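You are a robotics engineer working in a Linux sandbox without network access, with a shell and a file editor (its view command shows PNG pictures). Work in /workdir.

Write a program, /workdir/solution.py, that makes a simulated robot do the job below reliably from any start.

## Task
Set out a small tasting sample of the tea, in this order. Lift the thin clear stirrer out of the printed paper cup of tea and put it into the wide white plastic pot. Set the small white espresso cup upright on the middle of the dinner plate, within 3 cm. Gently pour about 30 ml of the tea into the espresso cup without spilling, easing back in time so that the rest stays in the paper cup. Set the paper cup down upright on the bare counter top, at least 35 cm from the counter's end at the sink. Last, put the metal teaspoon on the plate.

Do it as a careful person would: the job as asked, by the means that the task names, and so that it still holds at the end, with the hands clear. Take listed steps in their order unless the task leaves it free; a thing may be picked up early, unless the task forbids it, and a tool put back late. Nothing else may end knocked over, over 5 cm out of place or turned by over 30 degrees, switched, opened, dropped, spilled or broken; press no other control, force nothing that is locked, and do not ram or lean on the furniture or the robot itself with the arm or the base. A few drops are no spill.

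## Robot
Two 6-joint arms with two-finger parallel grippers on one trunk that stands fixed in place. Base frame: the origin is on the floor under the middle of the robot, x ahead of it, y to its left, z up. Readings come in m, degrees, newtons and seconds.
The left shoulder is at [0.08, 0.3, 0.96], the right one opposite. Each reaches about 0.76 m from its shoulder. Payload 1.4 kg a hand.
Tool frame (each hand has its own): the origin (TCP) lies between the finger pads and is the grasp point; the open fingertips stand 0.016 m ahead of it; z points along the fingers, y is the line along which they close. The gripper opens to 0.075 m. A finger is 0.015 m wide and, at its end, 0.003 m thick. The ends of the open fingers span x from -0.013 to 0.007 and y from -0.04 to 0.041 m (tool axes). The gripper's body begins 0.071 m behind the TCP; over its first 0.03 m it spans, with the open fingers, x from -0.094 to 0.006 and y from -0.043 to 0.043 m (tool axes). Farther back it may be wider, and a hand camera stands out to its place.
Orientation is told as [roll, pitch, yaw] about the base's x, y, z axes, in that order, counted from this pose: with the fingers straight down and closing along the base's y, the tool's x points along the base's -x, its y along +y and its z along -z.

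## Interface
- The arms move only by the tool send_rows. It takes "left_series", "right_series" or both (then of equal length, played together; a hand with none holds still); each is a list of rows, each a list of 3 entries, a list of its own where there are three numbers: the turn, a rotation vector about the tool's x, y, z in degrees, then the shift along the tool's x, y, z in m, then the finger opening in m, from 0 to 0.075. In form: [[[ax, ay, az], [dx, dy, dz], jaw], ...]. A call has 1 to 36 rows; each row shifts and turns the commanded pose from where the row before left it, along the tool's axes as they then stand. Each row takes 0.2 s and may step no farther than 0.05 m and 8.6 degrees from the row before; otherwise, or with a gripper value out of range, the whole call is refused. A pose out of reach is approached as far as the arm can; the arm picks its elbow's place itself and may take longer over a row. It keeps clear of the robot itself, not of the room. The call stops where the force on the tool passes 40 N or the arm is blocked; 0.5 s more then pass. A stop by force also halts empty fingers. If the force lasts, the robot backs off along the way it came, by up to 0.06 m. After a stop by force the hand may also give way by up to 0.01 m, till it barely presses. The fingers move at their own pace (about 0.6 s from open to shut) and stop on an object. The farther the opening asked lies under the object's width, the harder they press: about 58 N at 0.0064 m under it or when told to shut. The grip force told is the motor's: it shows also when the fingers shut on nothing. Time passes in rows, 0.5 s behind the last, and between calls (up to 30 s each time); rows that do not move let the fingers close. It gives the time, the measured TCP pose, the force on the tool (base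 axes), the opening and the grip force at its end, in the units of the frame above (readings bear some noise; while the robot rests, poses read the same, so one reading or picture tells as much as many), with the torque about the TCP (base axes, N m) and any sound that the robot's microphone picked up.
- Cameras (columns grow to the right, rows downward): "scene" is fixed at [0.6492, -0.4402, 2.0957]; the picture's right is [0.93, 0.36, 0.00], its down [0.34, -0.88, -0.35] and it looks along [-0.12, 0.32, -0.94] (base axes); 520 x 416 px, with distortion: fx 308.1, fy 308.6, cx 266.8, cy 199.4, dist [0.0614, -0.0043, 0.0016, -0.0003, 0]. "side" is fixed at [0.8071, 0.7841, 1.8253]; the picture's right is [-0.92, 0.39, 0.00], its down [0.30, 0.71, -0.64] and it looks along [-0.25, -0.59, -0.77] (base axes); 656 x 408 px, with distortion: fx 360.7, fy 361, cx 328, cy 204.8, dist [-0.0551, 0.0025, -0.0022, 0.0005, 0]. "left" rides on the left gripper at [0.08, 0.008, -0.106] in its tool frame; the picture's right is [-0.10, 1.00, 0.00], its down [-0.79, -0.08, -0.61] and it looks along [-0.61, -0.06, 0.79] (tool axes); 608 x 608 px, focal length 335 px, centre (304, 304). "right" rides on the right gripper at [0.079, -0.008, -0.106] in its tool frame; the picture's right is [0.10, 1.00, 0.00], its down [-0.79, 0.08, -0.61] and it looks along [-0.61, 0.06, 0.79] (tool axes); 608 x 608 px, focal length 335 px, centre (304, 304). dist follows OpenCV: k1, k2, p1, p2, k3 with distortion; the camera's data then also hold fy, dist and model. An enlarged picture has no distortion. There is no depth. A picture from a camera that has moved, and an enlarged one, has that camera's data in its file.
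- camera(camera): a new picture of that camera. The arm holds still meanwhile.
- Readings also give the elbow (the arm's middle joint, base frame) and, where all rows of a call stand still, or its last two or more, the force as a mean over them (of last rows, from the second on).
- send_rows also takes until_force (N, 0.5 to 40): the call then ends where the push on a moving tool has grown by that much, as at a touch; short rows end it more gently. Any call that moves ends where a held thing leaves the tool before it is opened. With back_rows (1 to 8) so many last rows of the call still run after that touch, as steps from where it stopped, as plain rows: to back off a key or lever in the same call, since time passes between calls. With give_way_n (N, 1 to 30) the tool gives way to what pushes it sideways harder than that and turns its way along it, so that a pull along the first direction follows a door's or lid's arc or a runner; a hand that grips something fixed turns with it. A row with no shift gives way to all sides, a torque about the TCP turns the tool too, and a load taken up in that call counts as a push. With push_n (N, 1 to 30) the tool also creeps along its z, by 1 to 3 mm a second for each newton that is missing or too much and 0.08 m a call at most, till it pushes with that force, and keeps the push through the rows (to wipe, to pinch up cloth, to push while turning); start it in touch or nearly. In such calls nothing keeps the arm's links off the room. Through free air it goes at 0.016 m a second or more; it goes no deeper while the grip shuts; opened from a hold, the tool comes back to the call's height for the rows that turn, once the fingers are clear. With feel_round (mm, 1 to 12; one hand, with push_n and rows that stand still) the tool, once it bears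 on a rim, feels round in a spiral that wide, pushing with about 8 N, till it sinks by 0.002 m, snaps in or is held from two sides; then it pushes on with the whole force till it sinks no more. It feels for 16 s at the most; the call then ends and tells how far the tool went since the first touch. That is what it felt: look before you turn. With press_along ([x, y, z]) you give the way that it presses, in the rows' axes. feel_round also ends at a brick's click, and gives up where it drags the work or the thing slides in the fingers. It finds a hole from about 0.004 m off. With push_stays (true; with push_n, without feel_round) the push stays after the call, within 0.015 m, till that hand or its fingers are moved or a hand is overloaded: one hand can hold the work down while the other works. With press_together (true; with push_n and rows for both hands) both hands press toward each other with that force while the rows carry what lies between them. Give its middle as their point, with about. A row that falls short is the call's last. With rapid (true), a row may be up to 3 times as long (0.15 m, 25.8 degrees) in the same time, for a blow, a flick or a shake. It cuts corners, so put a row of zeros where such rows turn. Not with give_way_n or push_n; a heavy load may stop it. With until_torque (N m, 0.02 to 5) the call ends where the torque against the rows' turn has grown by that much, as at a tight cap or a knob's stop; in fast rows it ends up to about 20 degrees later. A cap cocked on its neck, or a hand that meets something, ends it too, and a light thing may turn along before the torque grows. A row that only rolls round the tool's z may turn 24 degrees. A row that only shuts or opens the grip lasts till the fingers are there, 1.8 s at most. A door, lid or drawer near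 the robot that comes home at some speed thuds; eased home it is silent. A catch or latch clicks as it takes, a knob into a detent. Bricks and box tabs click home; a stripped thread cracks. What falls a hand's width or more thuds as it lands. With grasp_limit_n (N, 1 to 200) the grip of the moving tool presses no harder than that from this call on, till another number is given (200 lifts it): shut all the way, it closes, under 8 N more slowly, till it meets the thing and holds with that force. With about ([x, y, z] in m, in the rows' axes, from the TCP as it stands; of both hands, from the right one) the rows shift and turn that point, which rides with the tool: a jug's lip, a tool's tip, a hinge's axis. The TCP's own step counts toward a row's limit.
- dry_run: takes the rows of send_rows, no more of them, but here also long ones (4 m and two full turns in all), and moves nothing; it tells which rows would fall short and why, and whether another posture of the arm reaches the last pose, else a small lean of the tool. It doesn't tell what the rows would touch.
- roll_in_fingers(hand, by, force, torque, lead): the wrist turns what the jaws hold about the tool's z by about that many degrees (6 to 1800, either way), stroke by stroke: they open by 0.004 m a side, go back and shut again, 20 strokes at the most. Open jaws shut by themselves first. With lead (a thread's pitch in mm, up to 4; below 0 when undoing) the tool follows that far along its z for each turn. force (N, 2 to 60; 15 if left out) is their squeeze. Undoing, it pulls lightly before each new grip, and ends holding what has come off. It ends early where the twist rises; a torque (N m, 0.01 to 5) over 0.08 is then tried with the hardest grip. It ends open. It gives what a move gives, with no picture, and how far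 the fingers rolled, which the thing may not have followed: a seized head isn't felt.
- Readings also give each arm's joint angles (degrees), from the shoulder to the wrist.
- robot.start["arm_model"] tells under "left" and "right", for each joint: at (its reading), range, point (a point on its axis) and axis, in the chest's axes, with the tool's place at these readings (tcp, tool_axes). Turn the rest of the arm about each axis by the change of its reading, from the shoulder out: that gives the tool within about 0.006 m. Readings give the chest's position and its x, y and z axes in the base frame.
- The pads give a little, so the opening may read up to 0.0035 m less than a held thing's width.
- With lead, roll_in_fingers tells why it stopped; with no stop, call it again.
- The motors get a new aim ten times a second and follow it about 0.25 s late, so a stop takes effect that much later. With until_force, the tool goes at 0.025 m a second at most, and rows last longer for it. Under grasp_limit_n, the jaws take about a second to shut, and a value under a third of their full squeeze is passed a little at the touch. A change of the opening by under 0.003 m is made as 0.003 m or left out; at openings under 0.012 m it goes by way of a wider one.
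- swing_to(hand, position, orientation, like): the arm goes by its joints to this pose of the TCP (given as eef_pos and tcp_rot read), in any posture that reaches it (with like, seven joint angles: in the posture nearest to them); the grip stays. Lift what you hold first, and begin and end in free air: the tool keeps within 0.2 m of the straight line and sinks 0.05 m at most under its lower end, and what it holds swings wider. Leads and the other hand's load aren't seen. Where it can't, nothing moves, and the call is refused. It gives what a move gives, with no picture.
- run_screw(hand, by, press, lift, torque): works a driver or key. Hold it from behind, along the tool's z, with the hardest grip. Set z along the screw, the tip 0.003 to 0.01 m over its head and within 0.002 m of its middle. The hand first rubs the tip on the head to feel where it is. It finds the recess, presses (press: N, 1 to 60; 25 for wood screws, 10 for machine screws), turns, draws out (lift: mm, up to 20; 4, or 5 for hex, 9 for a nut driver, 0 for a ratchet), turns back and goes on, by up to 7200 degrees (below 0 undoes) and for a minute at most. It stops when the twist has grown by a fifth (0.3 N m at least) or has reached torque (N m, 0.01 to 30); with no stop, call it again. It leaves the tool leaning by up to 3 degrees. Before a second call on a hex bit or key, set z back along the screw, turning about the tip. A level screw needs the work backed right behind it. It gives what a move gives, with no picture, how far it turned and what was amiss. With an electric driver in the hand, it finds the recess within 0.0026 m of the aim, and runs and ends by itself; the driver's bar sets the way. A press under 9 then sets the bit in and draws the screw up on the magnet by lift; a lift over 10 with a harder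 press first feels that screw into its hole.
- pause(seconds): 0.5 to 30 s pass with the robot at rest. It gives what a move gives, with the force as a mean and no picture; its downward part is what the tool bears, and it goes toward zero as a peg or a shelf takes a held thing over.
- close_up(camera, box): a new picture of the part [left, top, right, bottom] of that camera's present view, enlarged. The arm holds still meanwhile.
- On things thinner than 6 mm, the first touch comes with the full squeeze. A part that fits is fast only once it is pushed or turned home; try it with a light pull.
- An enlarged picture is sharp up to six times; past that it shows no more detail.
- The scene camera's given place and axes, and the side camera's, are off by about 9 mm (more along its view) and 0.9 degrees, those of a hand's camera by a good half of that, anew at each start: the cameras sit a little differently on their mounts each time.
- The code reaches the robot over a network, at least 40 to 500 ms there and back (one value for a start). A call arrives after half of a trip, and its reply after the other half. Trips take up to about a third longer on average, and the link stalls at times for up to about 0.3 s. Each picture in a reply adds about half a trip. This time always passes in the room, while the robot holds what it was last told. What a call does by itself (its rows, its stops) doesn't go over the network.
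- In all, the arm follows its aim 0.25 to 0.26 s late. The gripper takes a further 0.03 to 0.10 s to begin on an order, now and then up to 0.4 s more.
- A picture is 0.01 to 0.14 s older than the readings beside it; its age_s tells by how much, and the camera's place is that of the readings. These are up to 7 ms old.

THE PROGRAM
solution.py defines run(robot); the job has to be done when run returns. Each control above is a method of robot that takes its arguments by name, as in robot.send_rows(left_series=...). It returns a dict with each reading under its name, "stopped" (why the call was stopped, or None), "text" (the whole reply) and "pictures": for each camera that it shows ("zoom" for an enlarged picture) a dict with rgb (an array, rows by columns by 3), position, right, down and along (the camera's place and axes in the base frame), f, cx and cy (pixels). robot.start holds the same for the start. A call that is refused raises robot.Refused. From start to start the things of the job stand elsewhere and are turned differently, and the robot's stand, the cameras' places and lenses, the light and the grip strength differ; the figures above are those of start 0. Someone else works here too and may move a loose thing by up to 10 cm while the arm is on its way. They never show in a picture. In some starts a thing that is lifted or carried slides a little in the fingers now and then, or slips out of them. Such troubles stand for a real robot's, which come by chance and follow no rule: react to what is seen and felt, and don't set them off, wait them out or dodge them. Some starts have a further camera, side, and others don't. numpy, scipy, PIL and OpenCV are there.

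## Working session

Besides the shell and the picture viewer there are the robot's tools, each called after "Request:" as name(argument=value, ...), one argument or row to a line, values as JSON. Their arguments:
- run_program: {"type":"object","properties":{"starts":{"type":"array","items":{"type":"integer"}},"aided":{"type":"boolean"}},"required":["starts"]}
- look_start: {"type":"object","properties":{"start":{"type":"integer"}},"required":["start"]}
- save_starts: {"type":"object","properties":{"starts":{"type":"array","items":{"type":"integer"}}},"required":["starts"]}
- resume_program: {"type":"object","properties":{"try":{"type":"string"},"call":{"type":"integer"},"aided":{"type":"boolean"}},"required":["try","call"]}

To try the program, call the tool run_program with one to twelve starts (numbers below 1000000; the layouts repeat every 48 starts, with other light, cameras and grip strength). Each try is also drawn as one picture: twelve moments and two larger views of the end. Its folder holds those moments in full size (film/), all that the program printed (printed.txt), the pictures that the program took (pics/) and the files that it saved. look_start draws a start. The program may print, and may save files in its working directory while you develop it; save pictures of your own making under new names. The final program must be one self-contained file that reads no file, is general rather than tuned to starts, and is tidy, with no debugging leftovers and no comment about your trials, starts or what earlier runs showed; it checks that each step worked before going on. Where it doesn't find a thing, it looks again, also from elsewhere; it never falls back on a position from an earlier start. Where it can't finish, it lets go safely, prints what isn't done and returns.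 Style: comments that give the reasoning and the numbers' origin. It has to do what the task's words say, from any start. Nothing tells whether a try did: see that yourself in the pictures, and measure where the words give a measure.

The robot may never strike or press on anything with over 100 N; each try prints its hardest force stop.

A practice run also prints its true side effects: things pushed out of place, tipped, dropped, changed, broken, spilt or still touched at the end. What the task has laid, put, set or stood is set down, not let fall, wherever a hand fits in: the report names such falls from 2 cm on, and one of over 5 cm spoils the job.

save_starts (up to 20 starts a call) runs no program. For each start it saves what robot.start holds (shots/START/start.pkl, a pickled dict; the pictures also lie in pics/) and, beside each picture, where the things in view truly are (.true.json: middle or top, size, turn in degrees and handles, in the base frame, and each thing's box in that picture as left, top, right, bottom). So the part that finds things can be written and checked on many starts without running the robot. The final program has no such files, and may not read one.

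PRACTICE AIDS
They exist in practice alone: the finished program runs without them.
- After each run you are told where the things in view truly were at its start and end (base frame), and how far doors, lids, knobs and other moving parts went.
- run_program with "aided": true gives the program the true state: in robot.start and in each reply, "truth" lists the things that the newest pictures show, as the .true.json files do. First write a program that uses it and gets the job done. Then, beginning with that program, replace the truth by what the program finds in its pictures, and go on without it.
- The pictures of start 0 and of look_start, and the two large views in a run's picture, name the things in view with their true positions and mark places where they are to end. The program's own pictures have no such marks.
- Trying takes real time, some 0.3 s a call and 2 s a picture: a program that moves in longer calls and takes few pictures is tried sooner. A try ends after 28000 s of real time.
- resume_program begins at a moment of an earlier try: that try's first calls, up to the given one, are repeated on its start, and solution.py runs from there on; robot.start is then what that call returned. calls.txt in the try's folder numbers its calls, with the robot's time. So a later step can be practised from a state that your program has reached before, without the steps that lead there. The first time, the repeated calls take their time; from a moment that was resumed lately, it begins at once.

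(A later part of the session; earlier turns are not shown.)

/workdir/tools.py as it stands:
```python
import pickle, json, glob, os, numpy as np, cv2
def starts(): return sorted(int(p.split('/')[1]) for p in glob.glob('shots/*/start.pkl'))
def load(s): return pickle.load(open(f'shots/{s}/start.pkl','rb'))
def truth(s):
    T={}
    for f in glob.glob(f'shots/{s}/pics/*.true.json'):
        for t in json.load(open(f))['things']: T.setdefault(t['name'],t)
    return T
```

```bash
cd /workdir; ls -R runs/005_start1; cut -c1-400 runs/005_start1/printed.txt; cat runs/005_start1/calls.txt | cut -c1-200
```

```text
runs/005_start1:
calls.txt
film
film.png
log.pkl
pics
printed.txt
solution.py

runs/005_start1/film:
00_0s.png
01_0s.png
02_6s.png
03_6s.png
04_13s.png
05_13s.png
06_19s.png
07_19s.png
08_24s.png
09_24s.png
10_26s.png
11_26s.png

runs/005_start1/pics:
000_left.json
000_left.png
000_right.json
000_right.png
000_scene.json
000_scene.png
000_side.json
000_side.png
001_zoom.json
001_zoom.png
002_zoom.json
002_zoom.png
003_zoom.json
003_zoom.png
004_zoom.json
004_zoom.png
005_zoom.json
005_zoom.png
006_zoom.json
006_zoom.png
007_zoom.json
007_zoom.png
008_zoom.json
008_zoom.png
017_right.json
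017_right.png
019_right.json
019_right.png
021_right.json
021_right.png
024_right.json
024_right.png
025_zoom.json
025_zoom.png
027_right.json
027_right.png
028_zoom.json
028_zoom.png
032_right.json
032_right.png
['Refused', '__class__', '__delattr__', '__dict__', '__dir__', '__doc__', '__eq__', '__firstlineno__', '__format__', '__ge__', '__getattr__', '__getattribute__', '__getstate__', '__gt__', '__hash__', '__init__', '__init_subclass__', '__le__', '__lt__', '__module__', '__ne__', '__new__', '__reduce__', '__reduce_ex__', '__repr__', '__setattr__', '__sizeof__', '__static_attributes__', '__str__', '__s
[{'name': 'drink stirrer', 'centre': [0.559, -0.505, 0.907], 'size': [0.006, 0.002, 0.115], 'yaw': -92.0, 'tilt': 28, 'foot_top_z': [0.855, 0.959]}, {'name': 'deli pot', 'centre': [0.702, -0.611, 0.881], 'size': [0.092, 0.088, 0.061], 'yaw': 152.0, 'tilt': 0, 'foot_top_z': [0.85, 0.911]}, {'name': 'espresso cup', 'centre': [0.454, -0.311, 0.878], 'size': [0.082, 0.062, 0.055], 'yaw': -116.0, 'tilt
== paper cup 1798176770.9 {'zoom': (417, 520, 3)} None
== deli pot 1798176772.3 {'zoom': (417, 520, 3)} None
== espresso cup 1798176773.8 {'zoom': (417, 520, 3)} None
== teaspoon 1798176775.2 {'zoom': (417, 520, 3)} None
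== dinner plate 1798176776.9 {'zoom': (417, 520, 3)} None
3.50 times; it has an f, cx and cy of its own
{'position': array([0.3235, 0.1559, 2.1822]), 'right': array([-0.5511, -0.8344,  0.    ]), 'down': array([-0.8143,  0.5378, -0.2181]), 'along': array([ 0.182 , -0.1202, -0.9759]), 'f': 1358.9, 'cx': 119.7, 'cy': 422.1, 'age_s': 0.079}
== hand 1798176778.3 {'zoom': (417, 520, 3)} None
== hand 1798176780.1 {'zoom': (412, 656, 3)} None
== hand 1798176782.1 {'zoom': (412, 656, 3)} None
== go 1798176785.7 {} None
err [ 0.0006  0.0029 -0.021 ] [ 0.2  0.1 -0.1] [-60.6, 22.8, 0.0, 70.1, 87.6, 89.9, -60.3] [-1.8, 2.0, -2.0]
time_s: 5.6
left_eef_pos: [0.3963, 0.2973, 0.8858]
left_tcp_rot: [-0.4, 0.2, -0.7]
left_contact_force: [-0.2, -0.7, -0.5]
left_ft_torque: [0.02, 0.01, -0.01]
left_gripper_width: 0.0749
left_gripper_force: 0.0
left_joint angles: [0.3, 26.7, 0.0, 93.2, 60.3, 89.6, -0.3]
left_elbow: [0.199, 0.2991, 1.1959]
right_eef_pos: [0.1971, -0.6199, 1.0105]
right_tcp_rot: [0.6, 0.2, -0.3]
right_contact_force: [-1.8, 2.0, -2.0]
right_ft_torque: [-0.04, 0.0, -0.01]
right_gripper_width: 0.0749
right_gripper_force: 0.1
right_joint angles: [-60.6, 22.8, 0.0, 70.1, 87.6, 89.9, -60.3]
right_elbow: [0.1199, -0.4069, 1.2031]
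right hand out of reach, approached as far as the arm can: row 6 (row 6: joint 4 at its end (1 is at the shoulder); short by 0.019 m and 0.0 degrees)
right joints allow a turn about the tool's z of: [10.0, -50.0]
chest position: [0.0001, 0.0, 0.9599]
chest axes: [[1.0, 0.0, 0.0], [0.0, 1.0, 0.0], [0.0, 0.0, 1.0]]
dict_keys(['stopped', 'text', 'time_s', 'left_eef_pos', 'left_tcp_rot', 'left_contact_force', 'left_ft_torque', 'left_gripper_width', 'left_gripper_force', 'left_joint angles', 'left_elbow', 'right_eef_pos', 'right_tcp_rot', 'right_contact_force', 'right_ft_torque', 'right_gripper_width', 'right_gripper_force', 'right_joint angles', 'right_elbow', 'right hand out of reach, approached as far as the
== go 1798176788.3 {} None
err [ 0.0006  0.0028 -0.021 ] [ 0.2  0.1 -0.1] [-60.6, 22.8, 0.0, 70.1, 87.6, 89.9, -60.3] [-0.2, 2.5, -2.0]
== go 1798176790.2 {} None
err [ 0.0006  0.0028 -0.0209] [ 0.1  0.1 -0.1] [-60.6, 22.8, 0.0, 70.1, 87.6, 89.9, -60.3] [-0.4, 1.6, -2.3]
== go 1798176791.9 {} None
err [ 0.0006  0.0027 -0.0208] [ 0.1 -0.  -0.1] [-60.6, 22.8, 0.0, 70.1, 87.6, 89.9, -60.3] [0.5, 2.4, -2.7]
right hand would fall short: row 1 (row 1: joint 4 at its end (1 is at the shoulder); short by 0.48 m and 0.0 degrees; no clear posture reaches the last pose from here)
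== go 1798176798.0 {} None
err [-0.0001  0.0011 -0.0221] [0.  0.3 0.1] [-21.8, -7.0, 0.0, 110.3, 31.9, 90.1, 0.0] [0.1, -0.8, 0.3]
== cam 1798176800.6 {'right': (608, 608, 3)} None
== go 1798176803.7 {} None
err [-0.0055  0.0026 -0.0201] [-0.   0.1  0. ] [-21.9, 11.6, 0.0, 97.5, 26.0, 90.1, 0.0] [-4.9, 2.8, -2.9]
== cam 1798176805.3 {'right': (608, 608, 3)} None
== go 1798176808.6 {} None
err [ 0.0002  0.0015 -0.0223] [0.1 0.3 0.3] [-21.8, 4.6, 0.0, 115.8, -0.1, 89.9, -0.1] [5.5, -2.7, 1.8]
== cam 1798176810.3 {'right': (608, 608, 3)} None
== go 1798176813.2 {} None
err [ 0.0009  0.0003 -0.0207] [0.1 0.4 0. ] [-21.9, 2.1, 0.0, 131.2, -27.9, 90.1, 0.0] [3.6, -2.3, 0.0]
== cam 1798176815.9 {'right': (608, 608, 3)} None
== zoom 1798176817.9 {'zoom': (608, 608, 3)} None
== go 1798176821.2 {} None
err [-0.0016  0.0004 -0.0175] [-0.5 -0.5 -0.1] [-21.9, 5.2, 0.0, 123.0, -3.9, 90.4, -0.1] [-4.3, 1.0, -0.5]
== cam 1798176823.3 {'right': (608, 608, 3)} None
[{'name': 'drink stirrer', 'centre': [0.559, -0.505, 0.907], 'size': [0.006, 0.002, 0.115], 'yaw': -92.0, 'tilt': 28, 'foot_top_z': [0.855, 0.959]}, {'name': 'deli pot', 'centre': [0.702, -0.611, 0.881], 'size': [0.092, 0.088, 0.061], 'yaw': 152.0, 'tilt': 0, 'foot_top_z': [0.85, 0.911]}, {'name': 'espresso cup', 'centre': [0.454, -0.311, 0.878], 'size': [0.082, 0.062, 0.055], 'yaw': -116.0, 'tilt
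== hand 1798176825.2 {'zoom': (412, 656, 3)} None
== go 1798176828.3 {} None
err [-0.0014 -0.0001 -0.0176] [-0.3 -0.3  0.1] [-22.0, 5.3, 0.0, 122.7, -3.5, 90.1, -0.2] [-2.5, 0.7, 0.3]
== go 1798176831.6 {} None
err [-0.0013 -0.0001 -0.0175] [-0.3 -0.3  0.1] [-22.0, 5.3, 0.0, 122.7, -3.5, 90.1, -0.2] [-2.0, 1.4, -0.2]
== cam 1798176833.4 {'right': (608, 608, 3)} None
1 0.2 s close_up
2 0.7 s close_up
3 1.1 s close_up
4 1.6 s close_up
5 2.1 s close_up
6 2.5 s close_up
7 2.9 s close_up
8 3.4 s close_up
9 5.6 s send_rows
10 6.8 s send_rows
11 8.0 s send_rows
12 9.2 s send_rows
13 9.6 s dry_run
14 12.9 s send_rows
15 13.2 s camera
16 14.9 s send_rows
17 15.2 s camera
18 16.9 s send_rows
19 17.2 s camera
20 18.7 s send_rows
21 19.0 s camera
22 19.5 s close_up
23 21.2 s send_rows
24 21.6 s camera
25 22.0 s close_up
26 23.8 s send_rows
27 25.0 s send_rows
28 25.3 s camera
```

View /workdir/runs/005_start1/film.png

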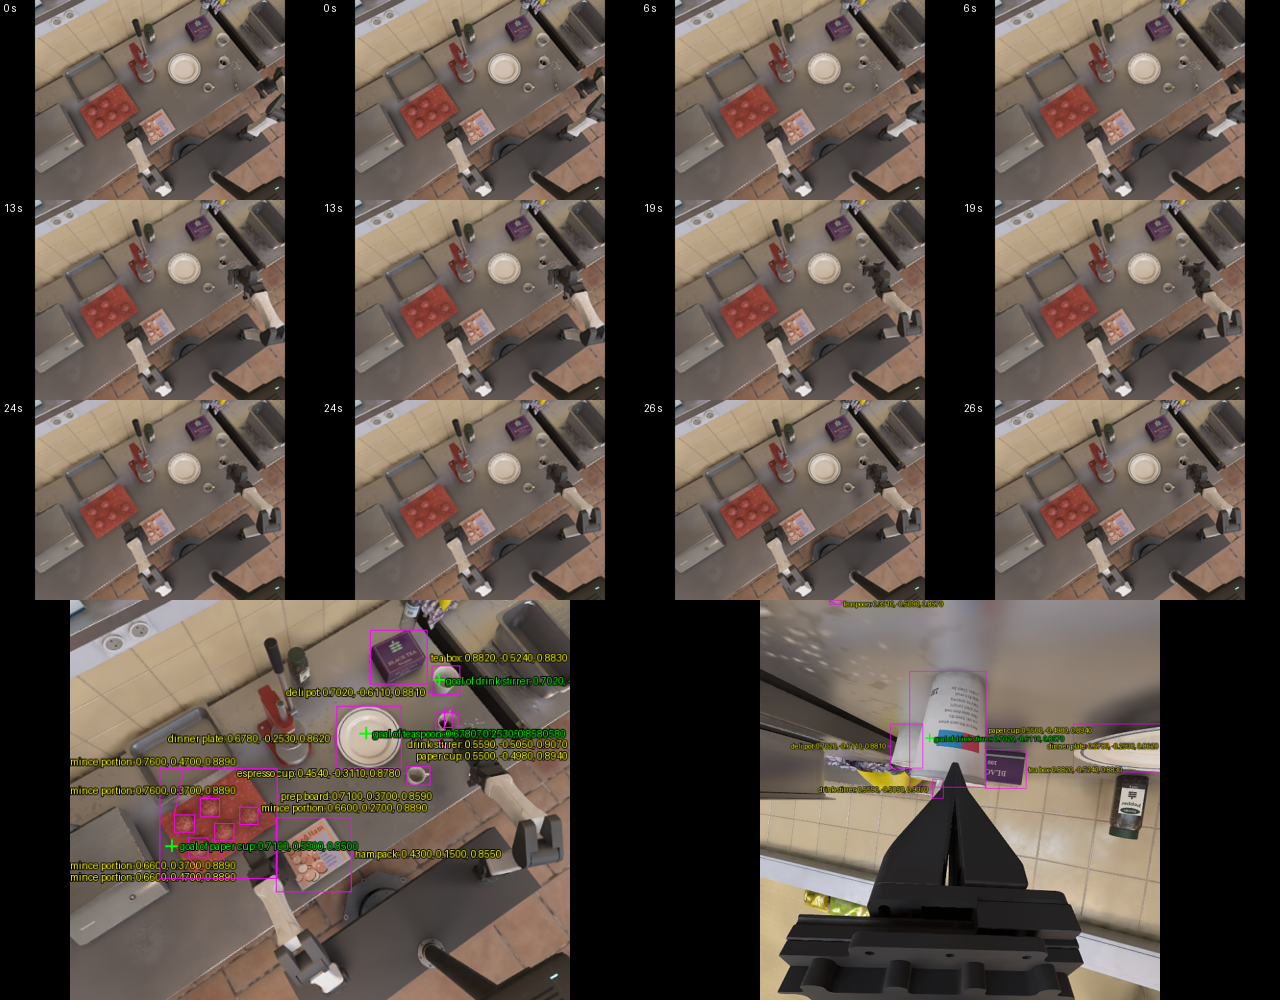

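```bash
cd /workdir; cat >> tools.py <<'E'
def montage(ims,out,cols=3,w=None,labels=None):
    ims=[cv2.imread(i) if isinstance(i,str) else i for i in ims]
    ims=[cv2.cvtColor(i,cv2.COLOR_GRAY2BGR) if i.ndim==2 else i for i in ims]
    if w: ims=[cv2.resize(i,(w,int(i.shape[0]*w/i.shape[1])),interpolation=cv2.INTER_AREA if i.shape[1]>w else cv2.INTER_CUBIC) for i in ims]
    H=max(i.shape[0] for i in ims);W=max(i.shape[1] for i in ims)
    rows=(len(ims)+cols-1)//cols; M=np.zeros((rows*H,cols*W,3),np.uint8)
    for k,i in enumerate(ims):
        i=np.ascontiguousarray(i).copy()
        if labels: cv2.putText(i,str(labels[k]),(3,16),0,.55,(0,255,0),2)
        M[k//cols*H:k//cols*H+i.shape[0],k%cols*W:k%cols*W+i.shape[1]]=i
    cv2.imwrite(out,M)
E
python3 -c "
from tools import *
d='runs/005_start1/pics/'
montage([d+f'00{i}_zoom.png' for i in range(1,9)]+[d+'028_zoom.png'],'/tmp/a.png',3,520)
montage([d+f for f in ['017_right.png','019_right.png','021_right.png','024_right.png','025_zoom.png','027_right.png']],'/tmp/b.png',3,520)
"; cat runs/005_start1/pics/001_zoom.json
```

```text
{"position": [0.3235, 0.1559, 2.1822], "right": [-0.5511, -0.8344, 0.0], "down": [-0.8143, 0.5378, -0.2181], "along": [0.182, -0.1202, -0.9759], "f": 2330.0, "cx": -449.6, "cy": 645.5, "age_s": 0.11}
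```

View /tmp/a.png

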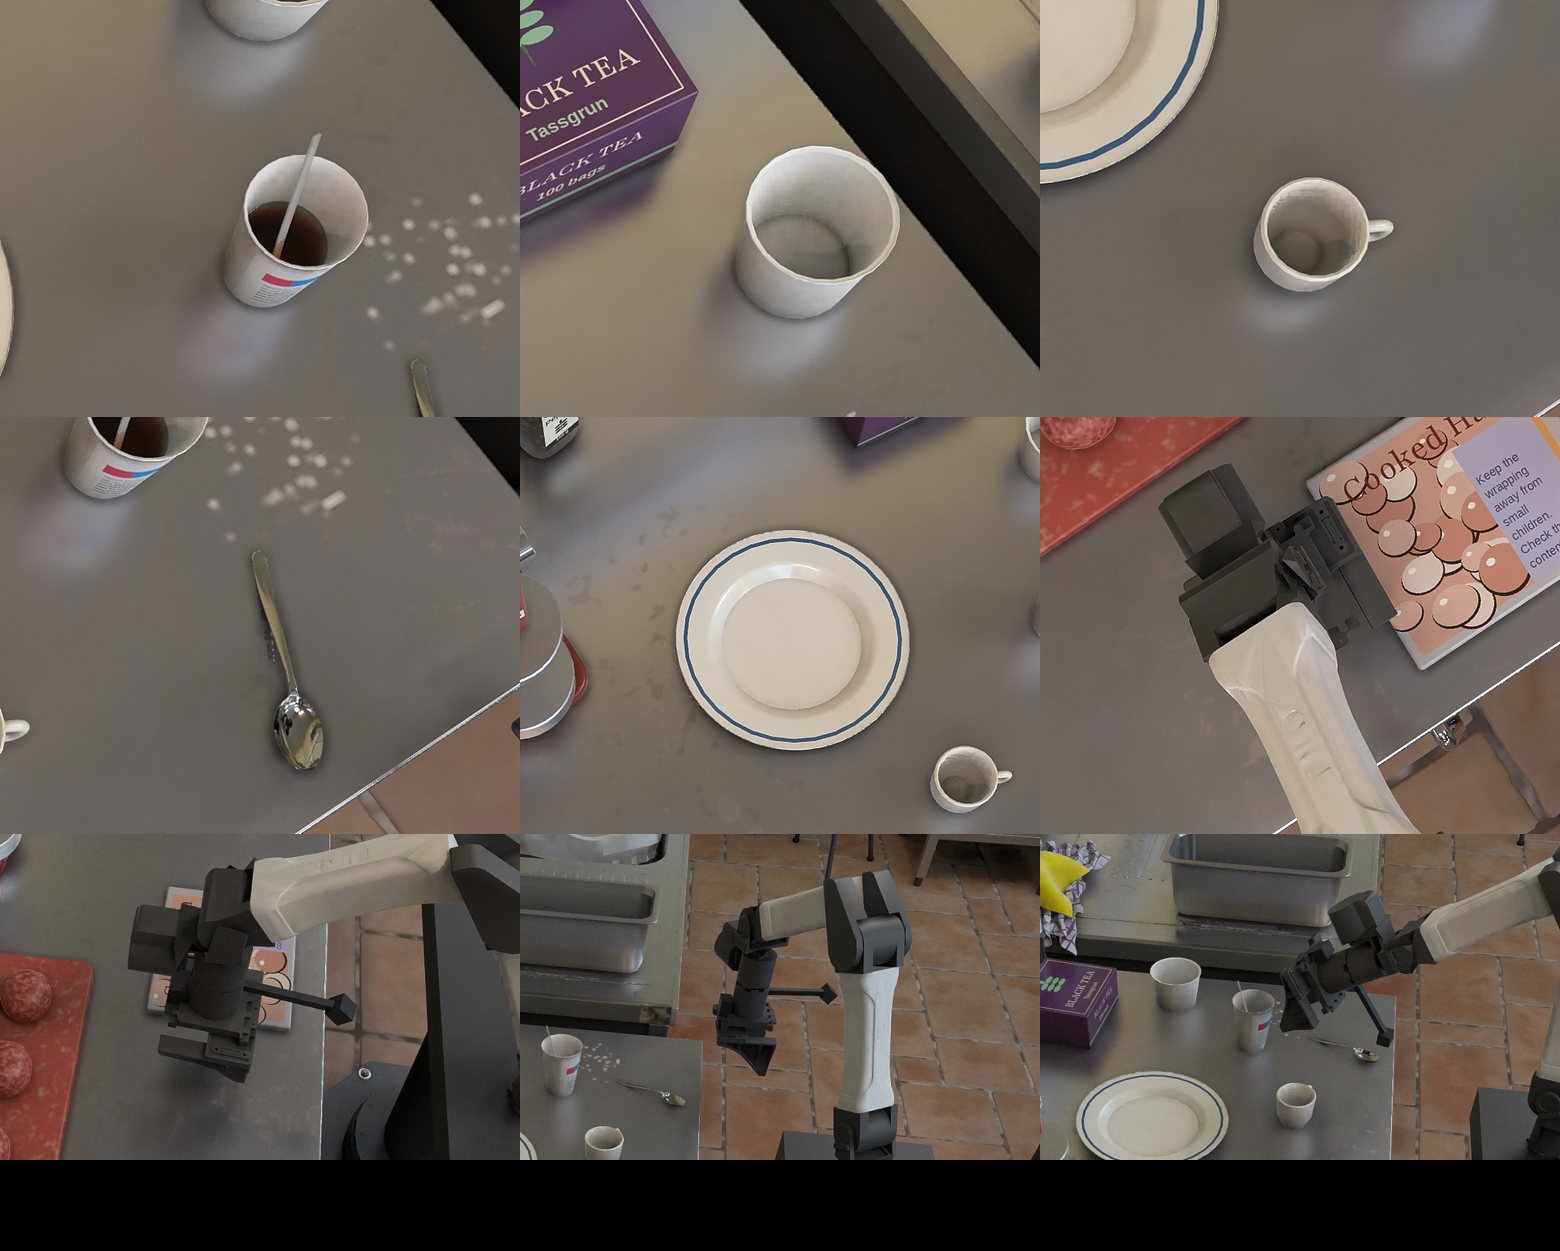

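View /tmp/b.png

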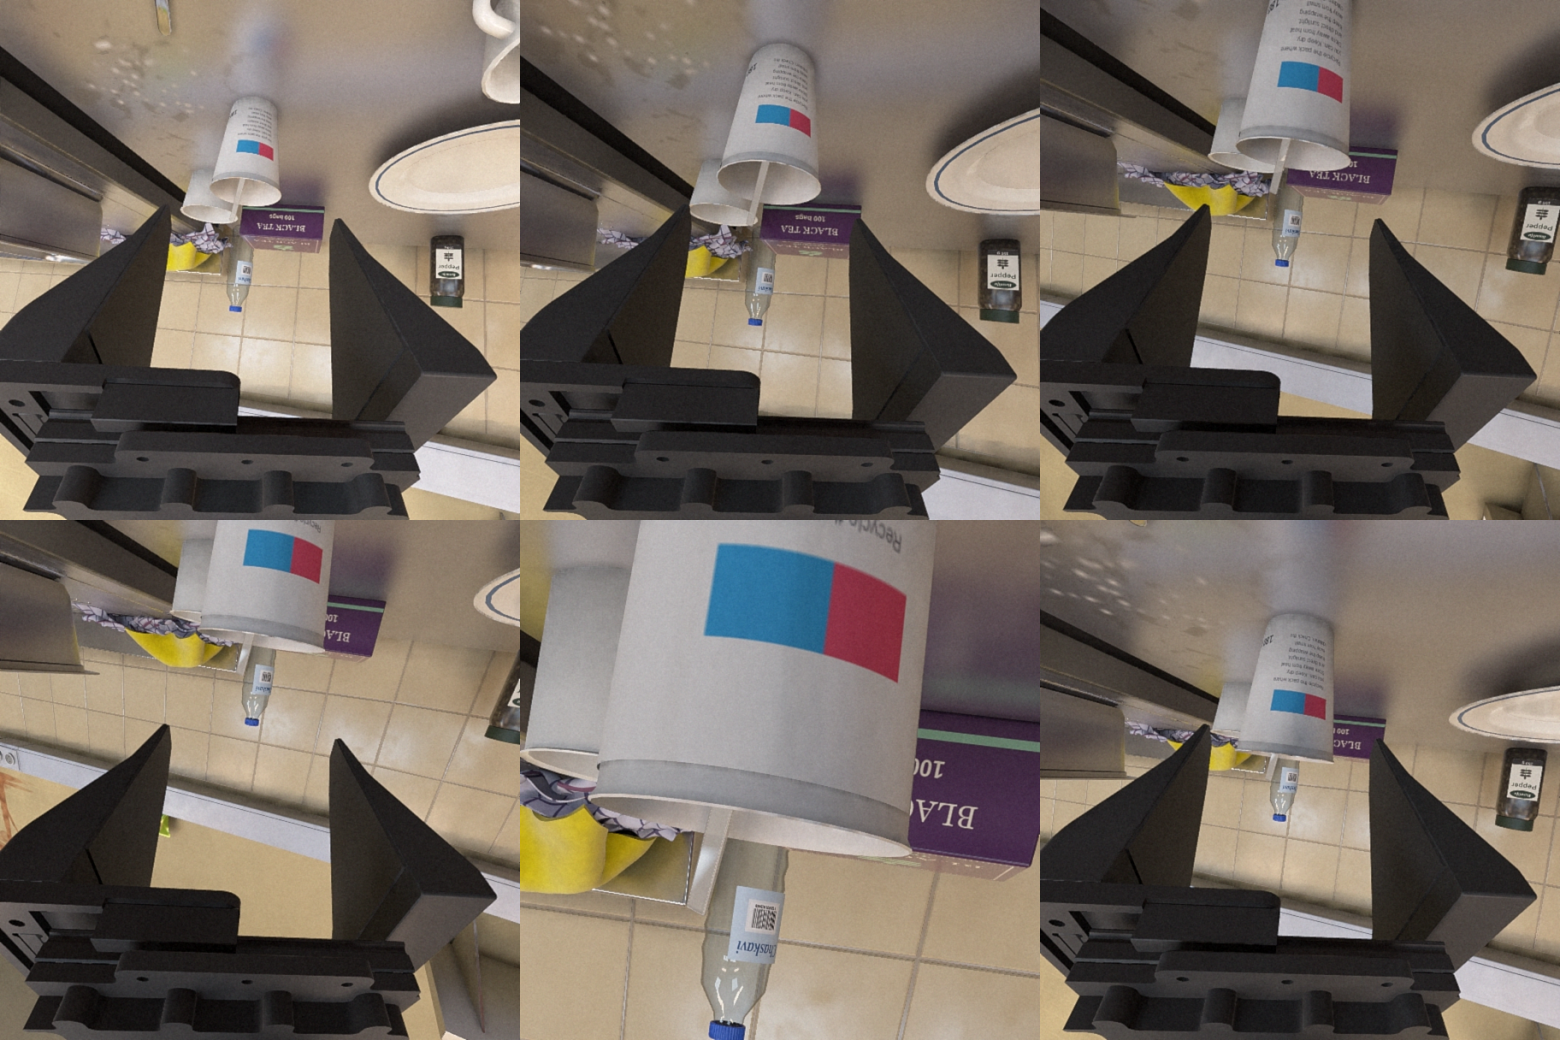

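```bash
cd /workdir; cat >> tools.py <<'E'
from scipy.spatial.transform import Rotation as Rot
R0=np.diag([-1.,1,-1])
def pose(r,h): return np.array(r[h+'_eef_pos']), Rot.from_euler('xyz',r[h+'_tcp_rot'],degrees=True).as_matrix()@R0
def project(p,X):
    X=np.atleast_2d(X)-p['position']; x=X@p['right']; y=X@p['down']; z=X@p['along']; x=x/z;y=y/z
    if 'dist' in p:
        k1,k2,p1,p2,k3=p['dist']; r2=x*x+y*y; k=1+k1*r2+k2*r2**2+k3*r2**3
        x,y=x*k+2*p1*x*y+p2*(r2+2*x*x), y*k+p1*(r2+2*y*y)+2*p2*x*y
    return np.c_[p['f']*x+p['cx'],p.get('fy',p['f'])*y+p['cy']]
def circ(c,r,z,n=72):
    a=np.linspace(0,2*np.pi,n,endpoint=False); return np.c_[c[0]+r*np.cos(a),c[1]+r*np.sin(a),np.full(n,z)]
def dots(im,uv,col=(0,255,0),r=1):
    for u in uv:
        if np.all(np.abs(u)<5000): cv2.circle(im,(int(round(u[0]*16)),int(round(u[1]*16))),int(r*16),col,-1,cv2.LINE_AA,4)
E
python3 -c "
from tools import *
L=pickle.load(open('runs/005_start1/log.pkl','rb')); T=truth(1); ims=[]
for tag,r in L:
    if tag=='cam':
        p=r['pictures']['right']; im=p['rgb'][:,:,::-1].copy()
        for n,cs in [('paper cup',[(.035,.938),(.025,.85)]),('deli pot',[(.045,.911)]),('dinner plate',[(.12,.874)]),('espresso cup',[(.031,.905)])]:
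            for rr,z in cs: dots(im,project(p,circ(T[n]['centre'],rr,z)))
        P,R=pose(r,'right'); w=r['right_gripper_width']/2
        dots(im,project(p,P+np.array([[0,w,.016],[0,-w,.016],[0,w,0],[0,-w,0]])@R.T),(0,0,255),2)
        ims.append(im)
montage(ims,'/tmp/a.png',3)
"
```

```text
Traceback (most recent call last):
  File "<string>", line 9, in <module>
    P,R=pose(r,'right'); w=r['right_gripper_width']/2
        ~~~~^^^^^^^^^^^
  File "/workdir/tools.py", line 22, in pose
    def pose(r,h): return np.array(r[h+'_eef_pos']), Rot.from_euler('xyz',r[h+'_tcp_rot'],degrees=True).as_matrix()@R0
                                   ~^^^^^^^^^^^^^^
KeyError: 'right_eef_pos'
```

View /tmp/a.png

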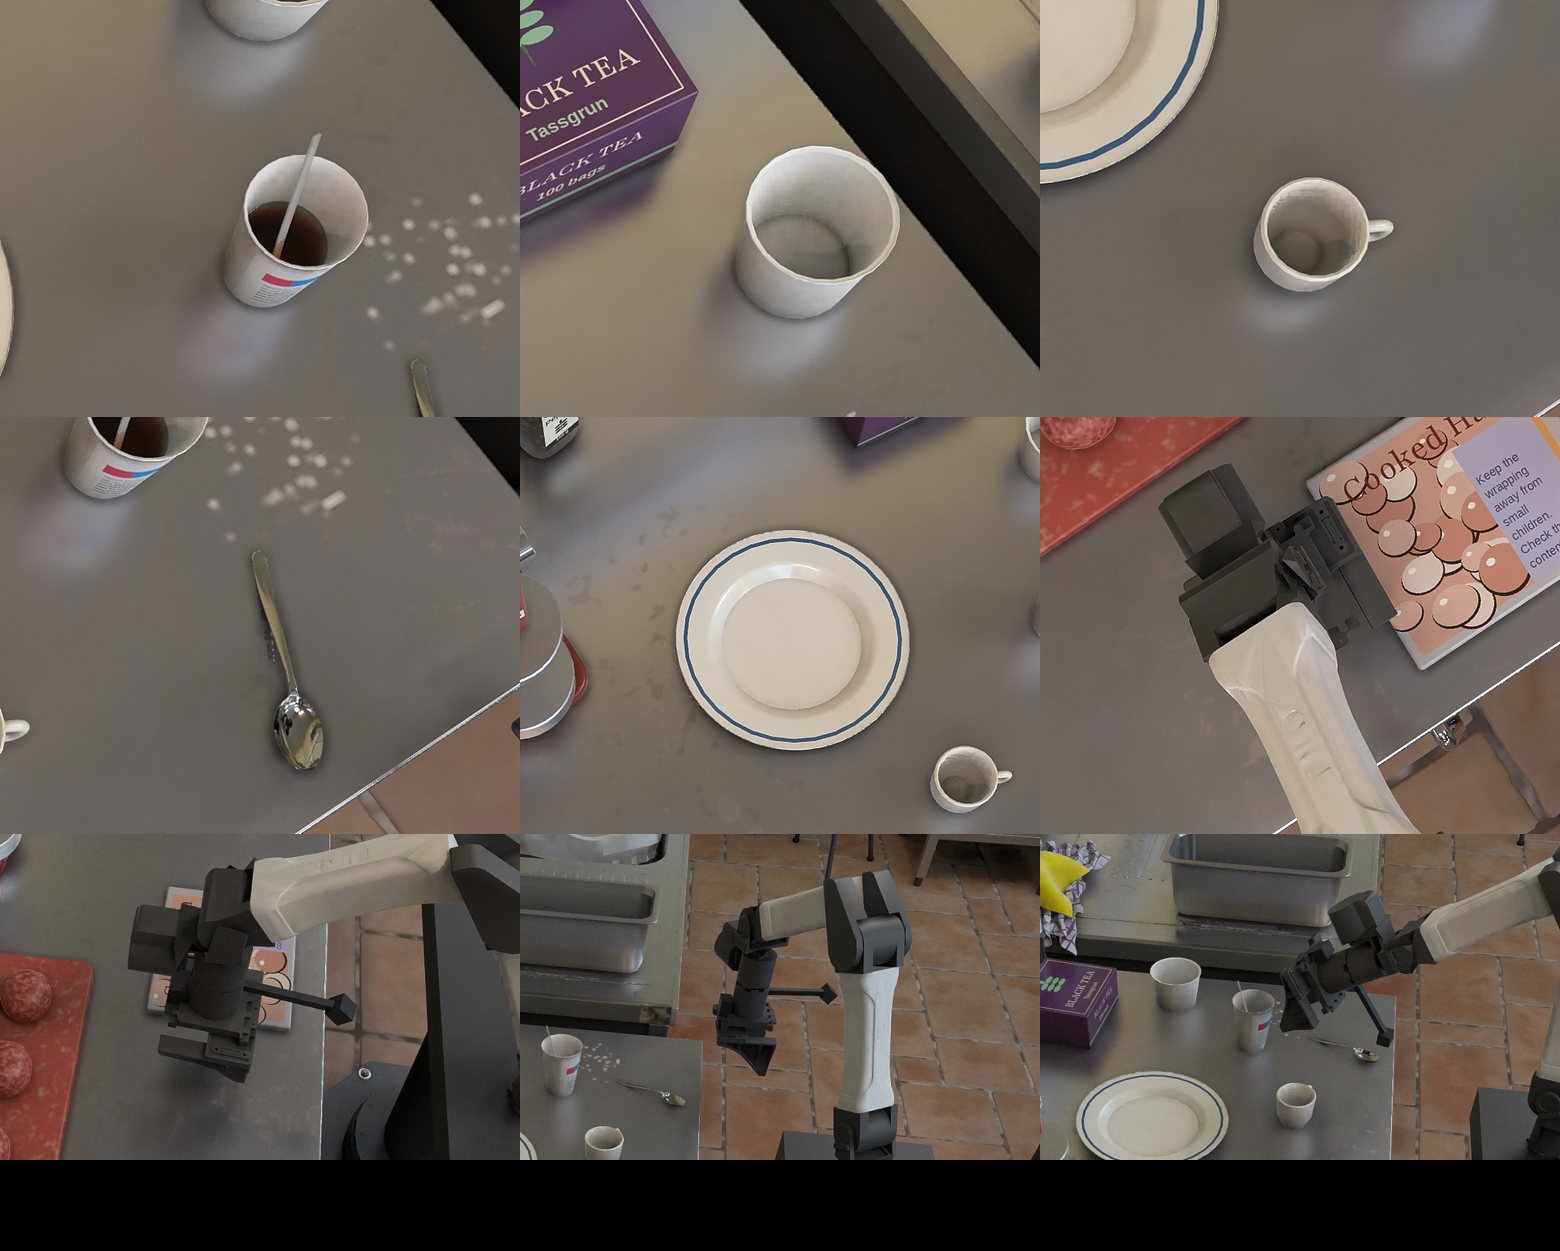

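```bash
cd /workdir; python3 -c "
from tools import *
L=pickle.load(open('runs/005_start1/log.pkl','rb')); T=truth(1); ims=[]
for tag,r in L:
    if tag=='go': last=r
    if tag=='cam':
        p=r['pictures']['right']; im=p['rgb'][:,:,::-1].copy()
        for n,cs in [('paper cup',[(.035,.938),(.025,.85)]),('deli pot',[(.045,.911)]),('dinner plate',[(.12,.874)]),('espresso cup',[(.031,.905)])]:
            for rr,z in cs: dots(im,project(p,circ(T[n]['centre'],rr,z)))
        P,R=pose(last,'right'); w=last['right_gripper_width']/2
        dots(im,project(p,P+np.array([[0,w,.016],[0,-w,.016],[0,w,0],[0,-w,0]])@R.T),(0,0,255),2)
        ims.append(im); print(list(r.keys()),r['text'],(R.T@(p['position']-P)).round(4),(R.T@p['along']).round(3))
montage(ims,'/tmp/c.png',3,520)
"
```

```text
['stopped', 'text', 'taken', 'truth', 'pictures'] taken [ 0.0791 -0.0073 -0.1064] [-0.609  0.06   0.791]
['stopped', 'text', 'taken', 'truth', 'pictures'] taken [ 0.0792 -0.0073 -0.1062] [-0.609  0.059  0.791]
['stopped', 'text', 'taken', 'truth', 'pictures'] taken [ 0.079  -0.0076 -0.106 ] [-0.608  0.058  0.791]
['stopped', 'text', 'taken', 'truth', 'pictures'] taken [ 0.0792 -0.0072 -0.1058] [-0.609  0.059  0.791]
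['stopped', 'text', 'taken', 'truth', 'pictures'] taken [ 0.0792 -0.0076 -0.1057] [-0.608  0.059  0.791]
['stopped', 'text', 'taken', 'truth', 'pictures'] taken [ 0.079  -0.0073 -0.106 ] [-0.61   0.058  0.791]
```

View /tmp/c.png

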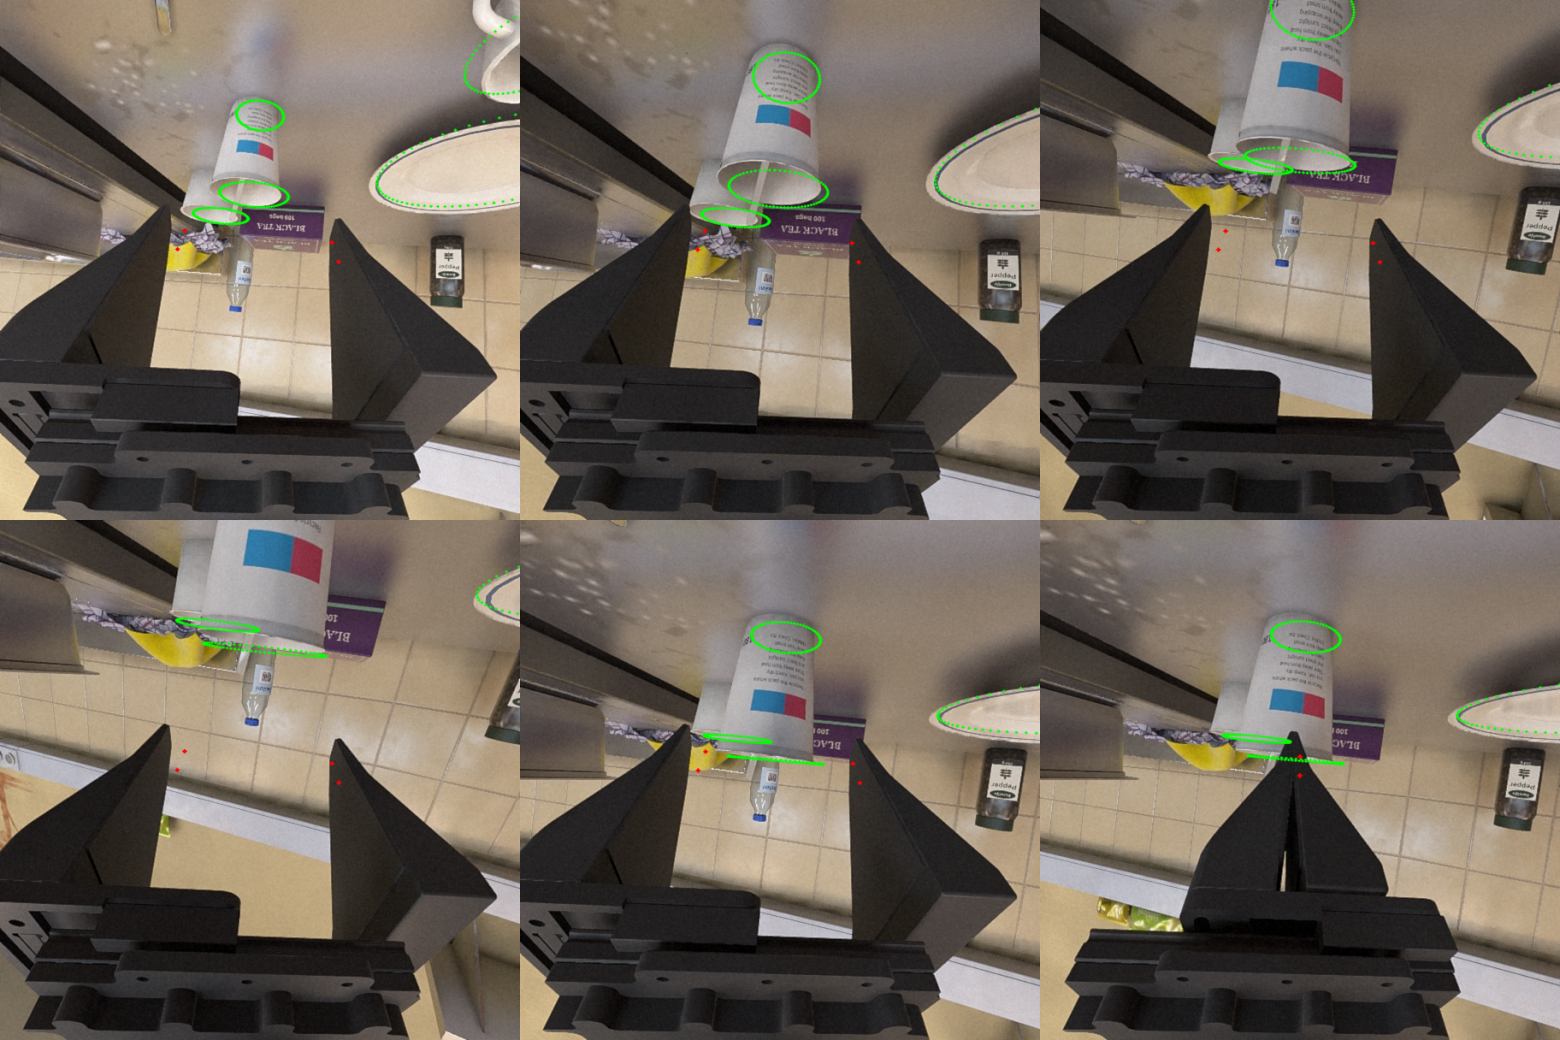

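```bash
cd /workdir; mkdir -p src; cat > src/probe_base.py <<'E'
import numpy as np, pickle, time, cv2
from scipy.spatial.transform import Rotation as Rot
R0=np.diag([-1.,1,-1])
def rot(ax,a): return Rot.from_euler(ax,a,degrees=True).as_matrix()
def pose(r,h): return np.array(r[h+'_eef_pos']), Rot.from_euler('xyz',r[h+'_tcp_rot'],degrees=True).as_matrix()@R0
def project(p,X):
    X=np.atleast_2d(X)-p['position']; x=X@p['right']; y=X@p['down']; z=X@p['along']; x=x/z;y=y/z
    if 'dist' in p:
        k1,k2,p1,p2,k3=p['dist']; r2=x*x+y*y; k=1+k1*r2+k2*r2**2+k3*r2**3
        x,y=x*k+2*p1*x*y+p2*(r2+2*x*x), y*k+p1*(r2+2*y*y)+2*p2*x*y
    return np.c_[p['f']*x+p['cx'],p.get('fy',p['f'])*y+p['cy']]
def aim(az,dn,roll=0): return rot('z',az)@rot('y',dn-90)@R0@rot('z',roll)
def hz(az): return np.array([np.cos(np.radians(az)),np.sin(np.radians(az)),0])
UP=np.array([0,0,1.])
def ik(h,p,R):
    s=1 if h=='right' else -1
    W=p-R@[.044,0,.1663]-[.06,-.3*s,.96]
    az=np.degrees(np.arctan2(W[1],W[0])); M=rot('z',-az)@R
    z=M[:,2]; a=np.degrees(np.arcsin(z[1])); b=np.degrees(np.arctan2(-z[0],-z[2]))
    N=(rot('y',b)@rot('x',a)@R0).T@M; c=np.degrees(np.arctan2(N[1,0],N[0,0]))
    P=b+180; r=np.hypot(W[0],W[1])-.02-.074*np.sin(np.radians(P)); zz=W[2]-.074*np.cos(np.radians(P))
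    d=np.hypot(r,zz); L1,L2=.2639,.2522
    e=np.degrees(np.arccos(np.clip((d*d-L1*L1-L2*L2)/(2*L1*L2),-1,1)))
    q2=np.degrees(np.arctan2(r,zz)-np.arctan2(L2*np.sin(np.radians(e)),L1+L2*np.cos(np.radians(e)))); q3=e+13.78
    q=np.array([s*az,q2,q3,P-q2-q3,90-s*a,s*c])
    ok=d<L1+L2-.002 and np.all(q>[-148,-88,2,-88,2,-118]) and np.all(q<[173,118,175,88,178,118])
    return q,ok
class Bot:
    def __init__(s,robot):
        s.r=robot; s.last=robot.start; s.log=[('start',robot.start,robot.start)]; s.jaw={'left':.075,'right':.075}; s.t0=time.time()
    def rec(s,tag,r):
        if 'left_eef_pos' in r: s.last=r
        s.log.append((tag,r,s.last)); return r
    def path(s,h,poses,jaw=None,tag='go',**kw):
        if jaw is not None: s.jaw[h]=jaw
        cp,cR=pose(s.last,h); rows=[]
        for p,R in poses:
            rows.append([np.degrees(Rot.from_matrix(cR.T@R).as_rotvec()).tolist(),(cR.T@(p-cp)).tolist(),s.jaw[h]]); cp,cR=p,R
        for k in range(0,len(rows),36):
            r=s.rec(tag,s.r.send_rows(**{h+'_series':rows[k:k+36]},**kw))
            if r['stopped']: break
        mp,mR=pose(r,h)
        print('%5.1f t=%5.1f'%(time.time()-s.t0,r['time_s']),tag,h,'at',mp,'err',((mp-p)*1000).round(1),np.degrees(Rot.from_matrix(mR@R.T).as_rotvec()).round(1),'F',r[h+'_contact_force'],'w',r[h+'_gripper_width'],r[h+'_gripper_force'],r['stopped'] or '',[l for l in r['text'].split('\n') if not l.startswith(('left_','right_','chest','time'))])
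        return r
    def go(s,h,p,R,jaw=None,v=.035,w=6,tag='go',**kw):
        cp,cR=pose(s.last,h); p=np.array(p,float)
        if not ik(h,p,R)[1]: print('IK says no',ik(h,p,R)[0].round())
        rv=Rot.from_matrix(cR.T@R).as_rotvec()
        n=int(1.3*max(np.linalg.norm(p-cp)/v,np.degrees(np.linalg.norm(rv))/w))+1
        t=np.arange(1,n+1)/n; t=t-.3*np.sin(2*np.pi*t)/(2*np.pi)
        return s.path(h,[(cp+(p-cp)*u,cR@Rot.from_rotvec(rv*u).as_matrix()) for u in t],jaw,tag,**kw)
    def grip(s,h,jaw,n=1,**kw):
        return s.path(h,[pose(s.last,h)]*n,jaw,'grip',**kw)
    def cam(s,c,tag='cam'): return s.rec(tag,s.r.camera(camera=c))['pictures'][c]
    def zoom(s,c,p,X,k,tag='zoom'):
        H,W=p['rgb'].shape[:2]; u=project(p,X)[0]; w,h=W/k/2,H/k/2
        u=np.clip(u,[w,h],[W-w,H-h])
        return s.rec(tag,s.r.close_up(camera=c,box=[int(u[0]-w),int(u[1]-h),int(u[0]+w),int(u[1]+h)]))['pictures']['zoom']
    def save(s): pickle.dump(s.log,open('log.pkl','wb'))
def azof(h,c): return np.degrees(np.arctan2(c[1]-(-.3 if h=='right' else .3),c[0]-.06))
E
cat > src/p2.py <<'E'
def run(robot):
    b=Bot(robot)
    try: main(b,robot)
    finally: b.save()
def main(b,robot):
    sc=robot.start['pictures']['scene']
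    cup=np.array([.55,-.498,.85]); pot=np.array([.702,-.611,.85]); esp=np.array([.454,-.311,.85]); pl=np.array([.678,-.253,.85]); sp=np.array([.391,-.509,.85])
    for c in (cup,pot,esp,sp): b.zoom('scene',sc,c+[0,0,.04],6)
    b.zoom('scene',sc,pl,4)
    h='left'
    b.go(h,[.4,.3,.98],aim(0,80))
    b.go(h,[.55,.2,1.25],aim(-10,0))
    p,R=pose(b.last,h); b.zoom('scene',sc,p+R@[-.02,0,-.11],3,'shape')
    b.go(h,[.55,.2,1.25],aim(-10,0,90))
    p,R=pose(b.last,h); b.zoom('scene',sc,p+R@[-.02,0,-.11],3,'shape'); b.zoom('scene',sc,p+R@[.01,0,-.05],5,'shape')
    b.grip(h,0); b.zoom('scene',sc,p+R@[.01,0,-.05],5,'shape'); b.cam(h,'shut');b.grip(h,.03); b.cam(h,'half'); b.grip(h,.075); b.cam(h,'open')
    b.go(h,[.5,.2,1.4],aim(-10,-70,0))
    p,R=pose(b.last,h); b.zoom('scene',sc,p+R@[-.0,0,-.05],3,'shape')
    b.go(h,[.4,.3,1.1],aim(0,45))
    h='right'
    b.go(h,[.25,-.58,1.02],aim(-50,70))
    for p,R in [([.42,-.42,1.12],aim(-15,55)),([.45,-.36,1.08],aim(-5,55)),([.5,-.3,1.05],aim(0,45)),([.6,-.3,1.02],aim(0,30)),([.55,-.4,1.1],aim(-15,45))]:
        b.go(h,p,R); b.cam(h)
    # pour-like postures
    for roll in (60,-60):
        R=Rot.from_rotvec(hz(0)*np.radians(roll)).as_matrix()@aim(0,35)
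        b.go(h,[.6,-.3,1.06],R); b.cam(h)
    b.go(h,[.5,-.3,1.05],aim(0,45))
    b.go(h,[.39,-.36,1.0],aim(30,60)); p=b.cam(h); b.zoom(h,p,esp+[0,0,.03],2.5)
    b.go(h,[.39,-.36,.92],aim(30,50)); p=b.cam(h); b.zoom(h,p,esp+[0,0,.03],2.2)
    b.go(h,[.39,-.36,.88],aim(30,50)); p=b.cam(h); b.zoom(h,p,esp+[0,0,.03],2.2)
    b.go(h,[.39,-.36,.97],aim(30,50))
    b.go(h,[.50,-.17,1.0],aim(0,30))
    b.go(h,[.52,-.17,.95],aim(0,15)); p=b.cam(h); b.zoom(h,p,pl,1.5)
    for k in range(2):
        r=b.go(h,[.52,-.17,.89],aim(0,15),until_force=6,tag='camtouch'); p=b.cam(h); b.zoom(h,p,pl,1.5)
        b.go(h,[.52,-.17,.95],aim(0,15))
        if k==0:
            b.go(h,[.52,-.17,.92],aim(0,60))
            b.go(h,[.52,-.17,.89],aim(0,60),jaw=.02)
            r=b.go(h,[.52,-.17,.845],aim(0,60),until_force=4,tag='tiptouch');print(r['text']); b.cam(h)
            b.go(h,[.52,-.17,.95],aim(0,60)); break
E
cat src/probe_base.py src/p2.py > solution.py; python3 -c "
exec(open('src/probe_base.py').read())
from tools import load
d=load(1)
for h in ('left','right'): print(ik(h,*pose(d,h)),d[h+'_joint angles'])
for h,p,R in [('left',[.4,.3,.98],aim(0,80)),('left',[.55,.2,1.25],aim(-10,0,90)),('left',[.5,.2,1.4],aim(-10,-70,0)),('right',[.25,-.58,1.02],aim(-50,70)),('right',[.42,-.42,1.12],aim(-15,55)),('right',[.55,-.4,1.1],aim(-15,45)),('right',[.39,-.36,1.0],aim(30,60)),('right',[.52,-.17,.89],aim(0,15)),('right',[.52,-.17,.92],aim(0,60))]: q,ok=ik(h,np.array(p),R);print(q.round(),ok)
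"
```

```text
(array([ 0.2716546 , 26.75651097, 93.09133422, 60.35444382, 89.6011527 ,
       -0.32835136]), np.True_) [0.3, 26.7, 0.0, 93.2, 60.3, 89.6, -0.3]
(array([-60.84800628,  25.0207732 ,  96.63576423,  58.74112972,
        89.89109239, -60.64803515]), np.True_) [-60.9, 25.0, 0.0, 96.7, 58.8, 89.9, -60.7]
[-0. 15. 86. 68. 90. -0.] True
[ 20.  -1.  99.  -8. 100. -90.] True
[ 14.  13.  98. -90.  91.  -3.] False
[-56.   6.  89.  65.  88.  -6.] True
[-19.   8.  67.  70.  88.  -3.] True
[-11.  25.  55.  55.  93.   3.] True
[-16.   1. 101.  57.  69. -42.] True
[ 23.  23. 136. -53. 112.   6.] True
[17. 29. 83. 39. 99. 15.] True
```

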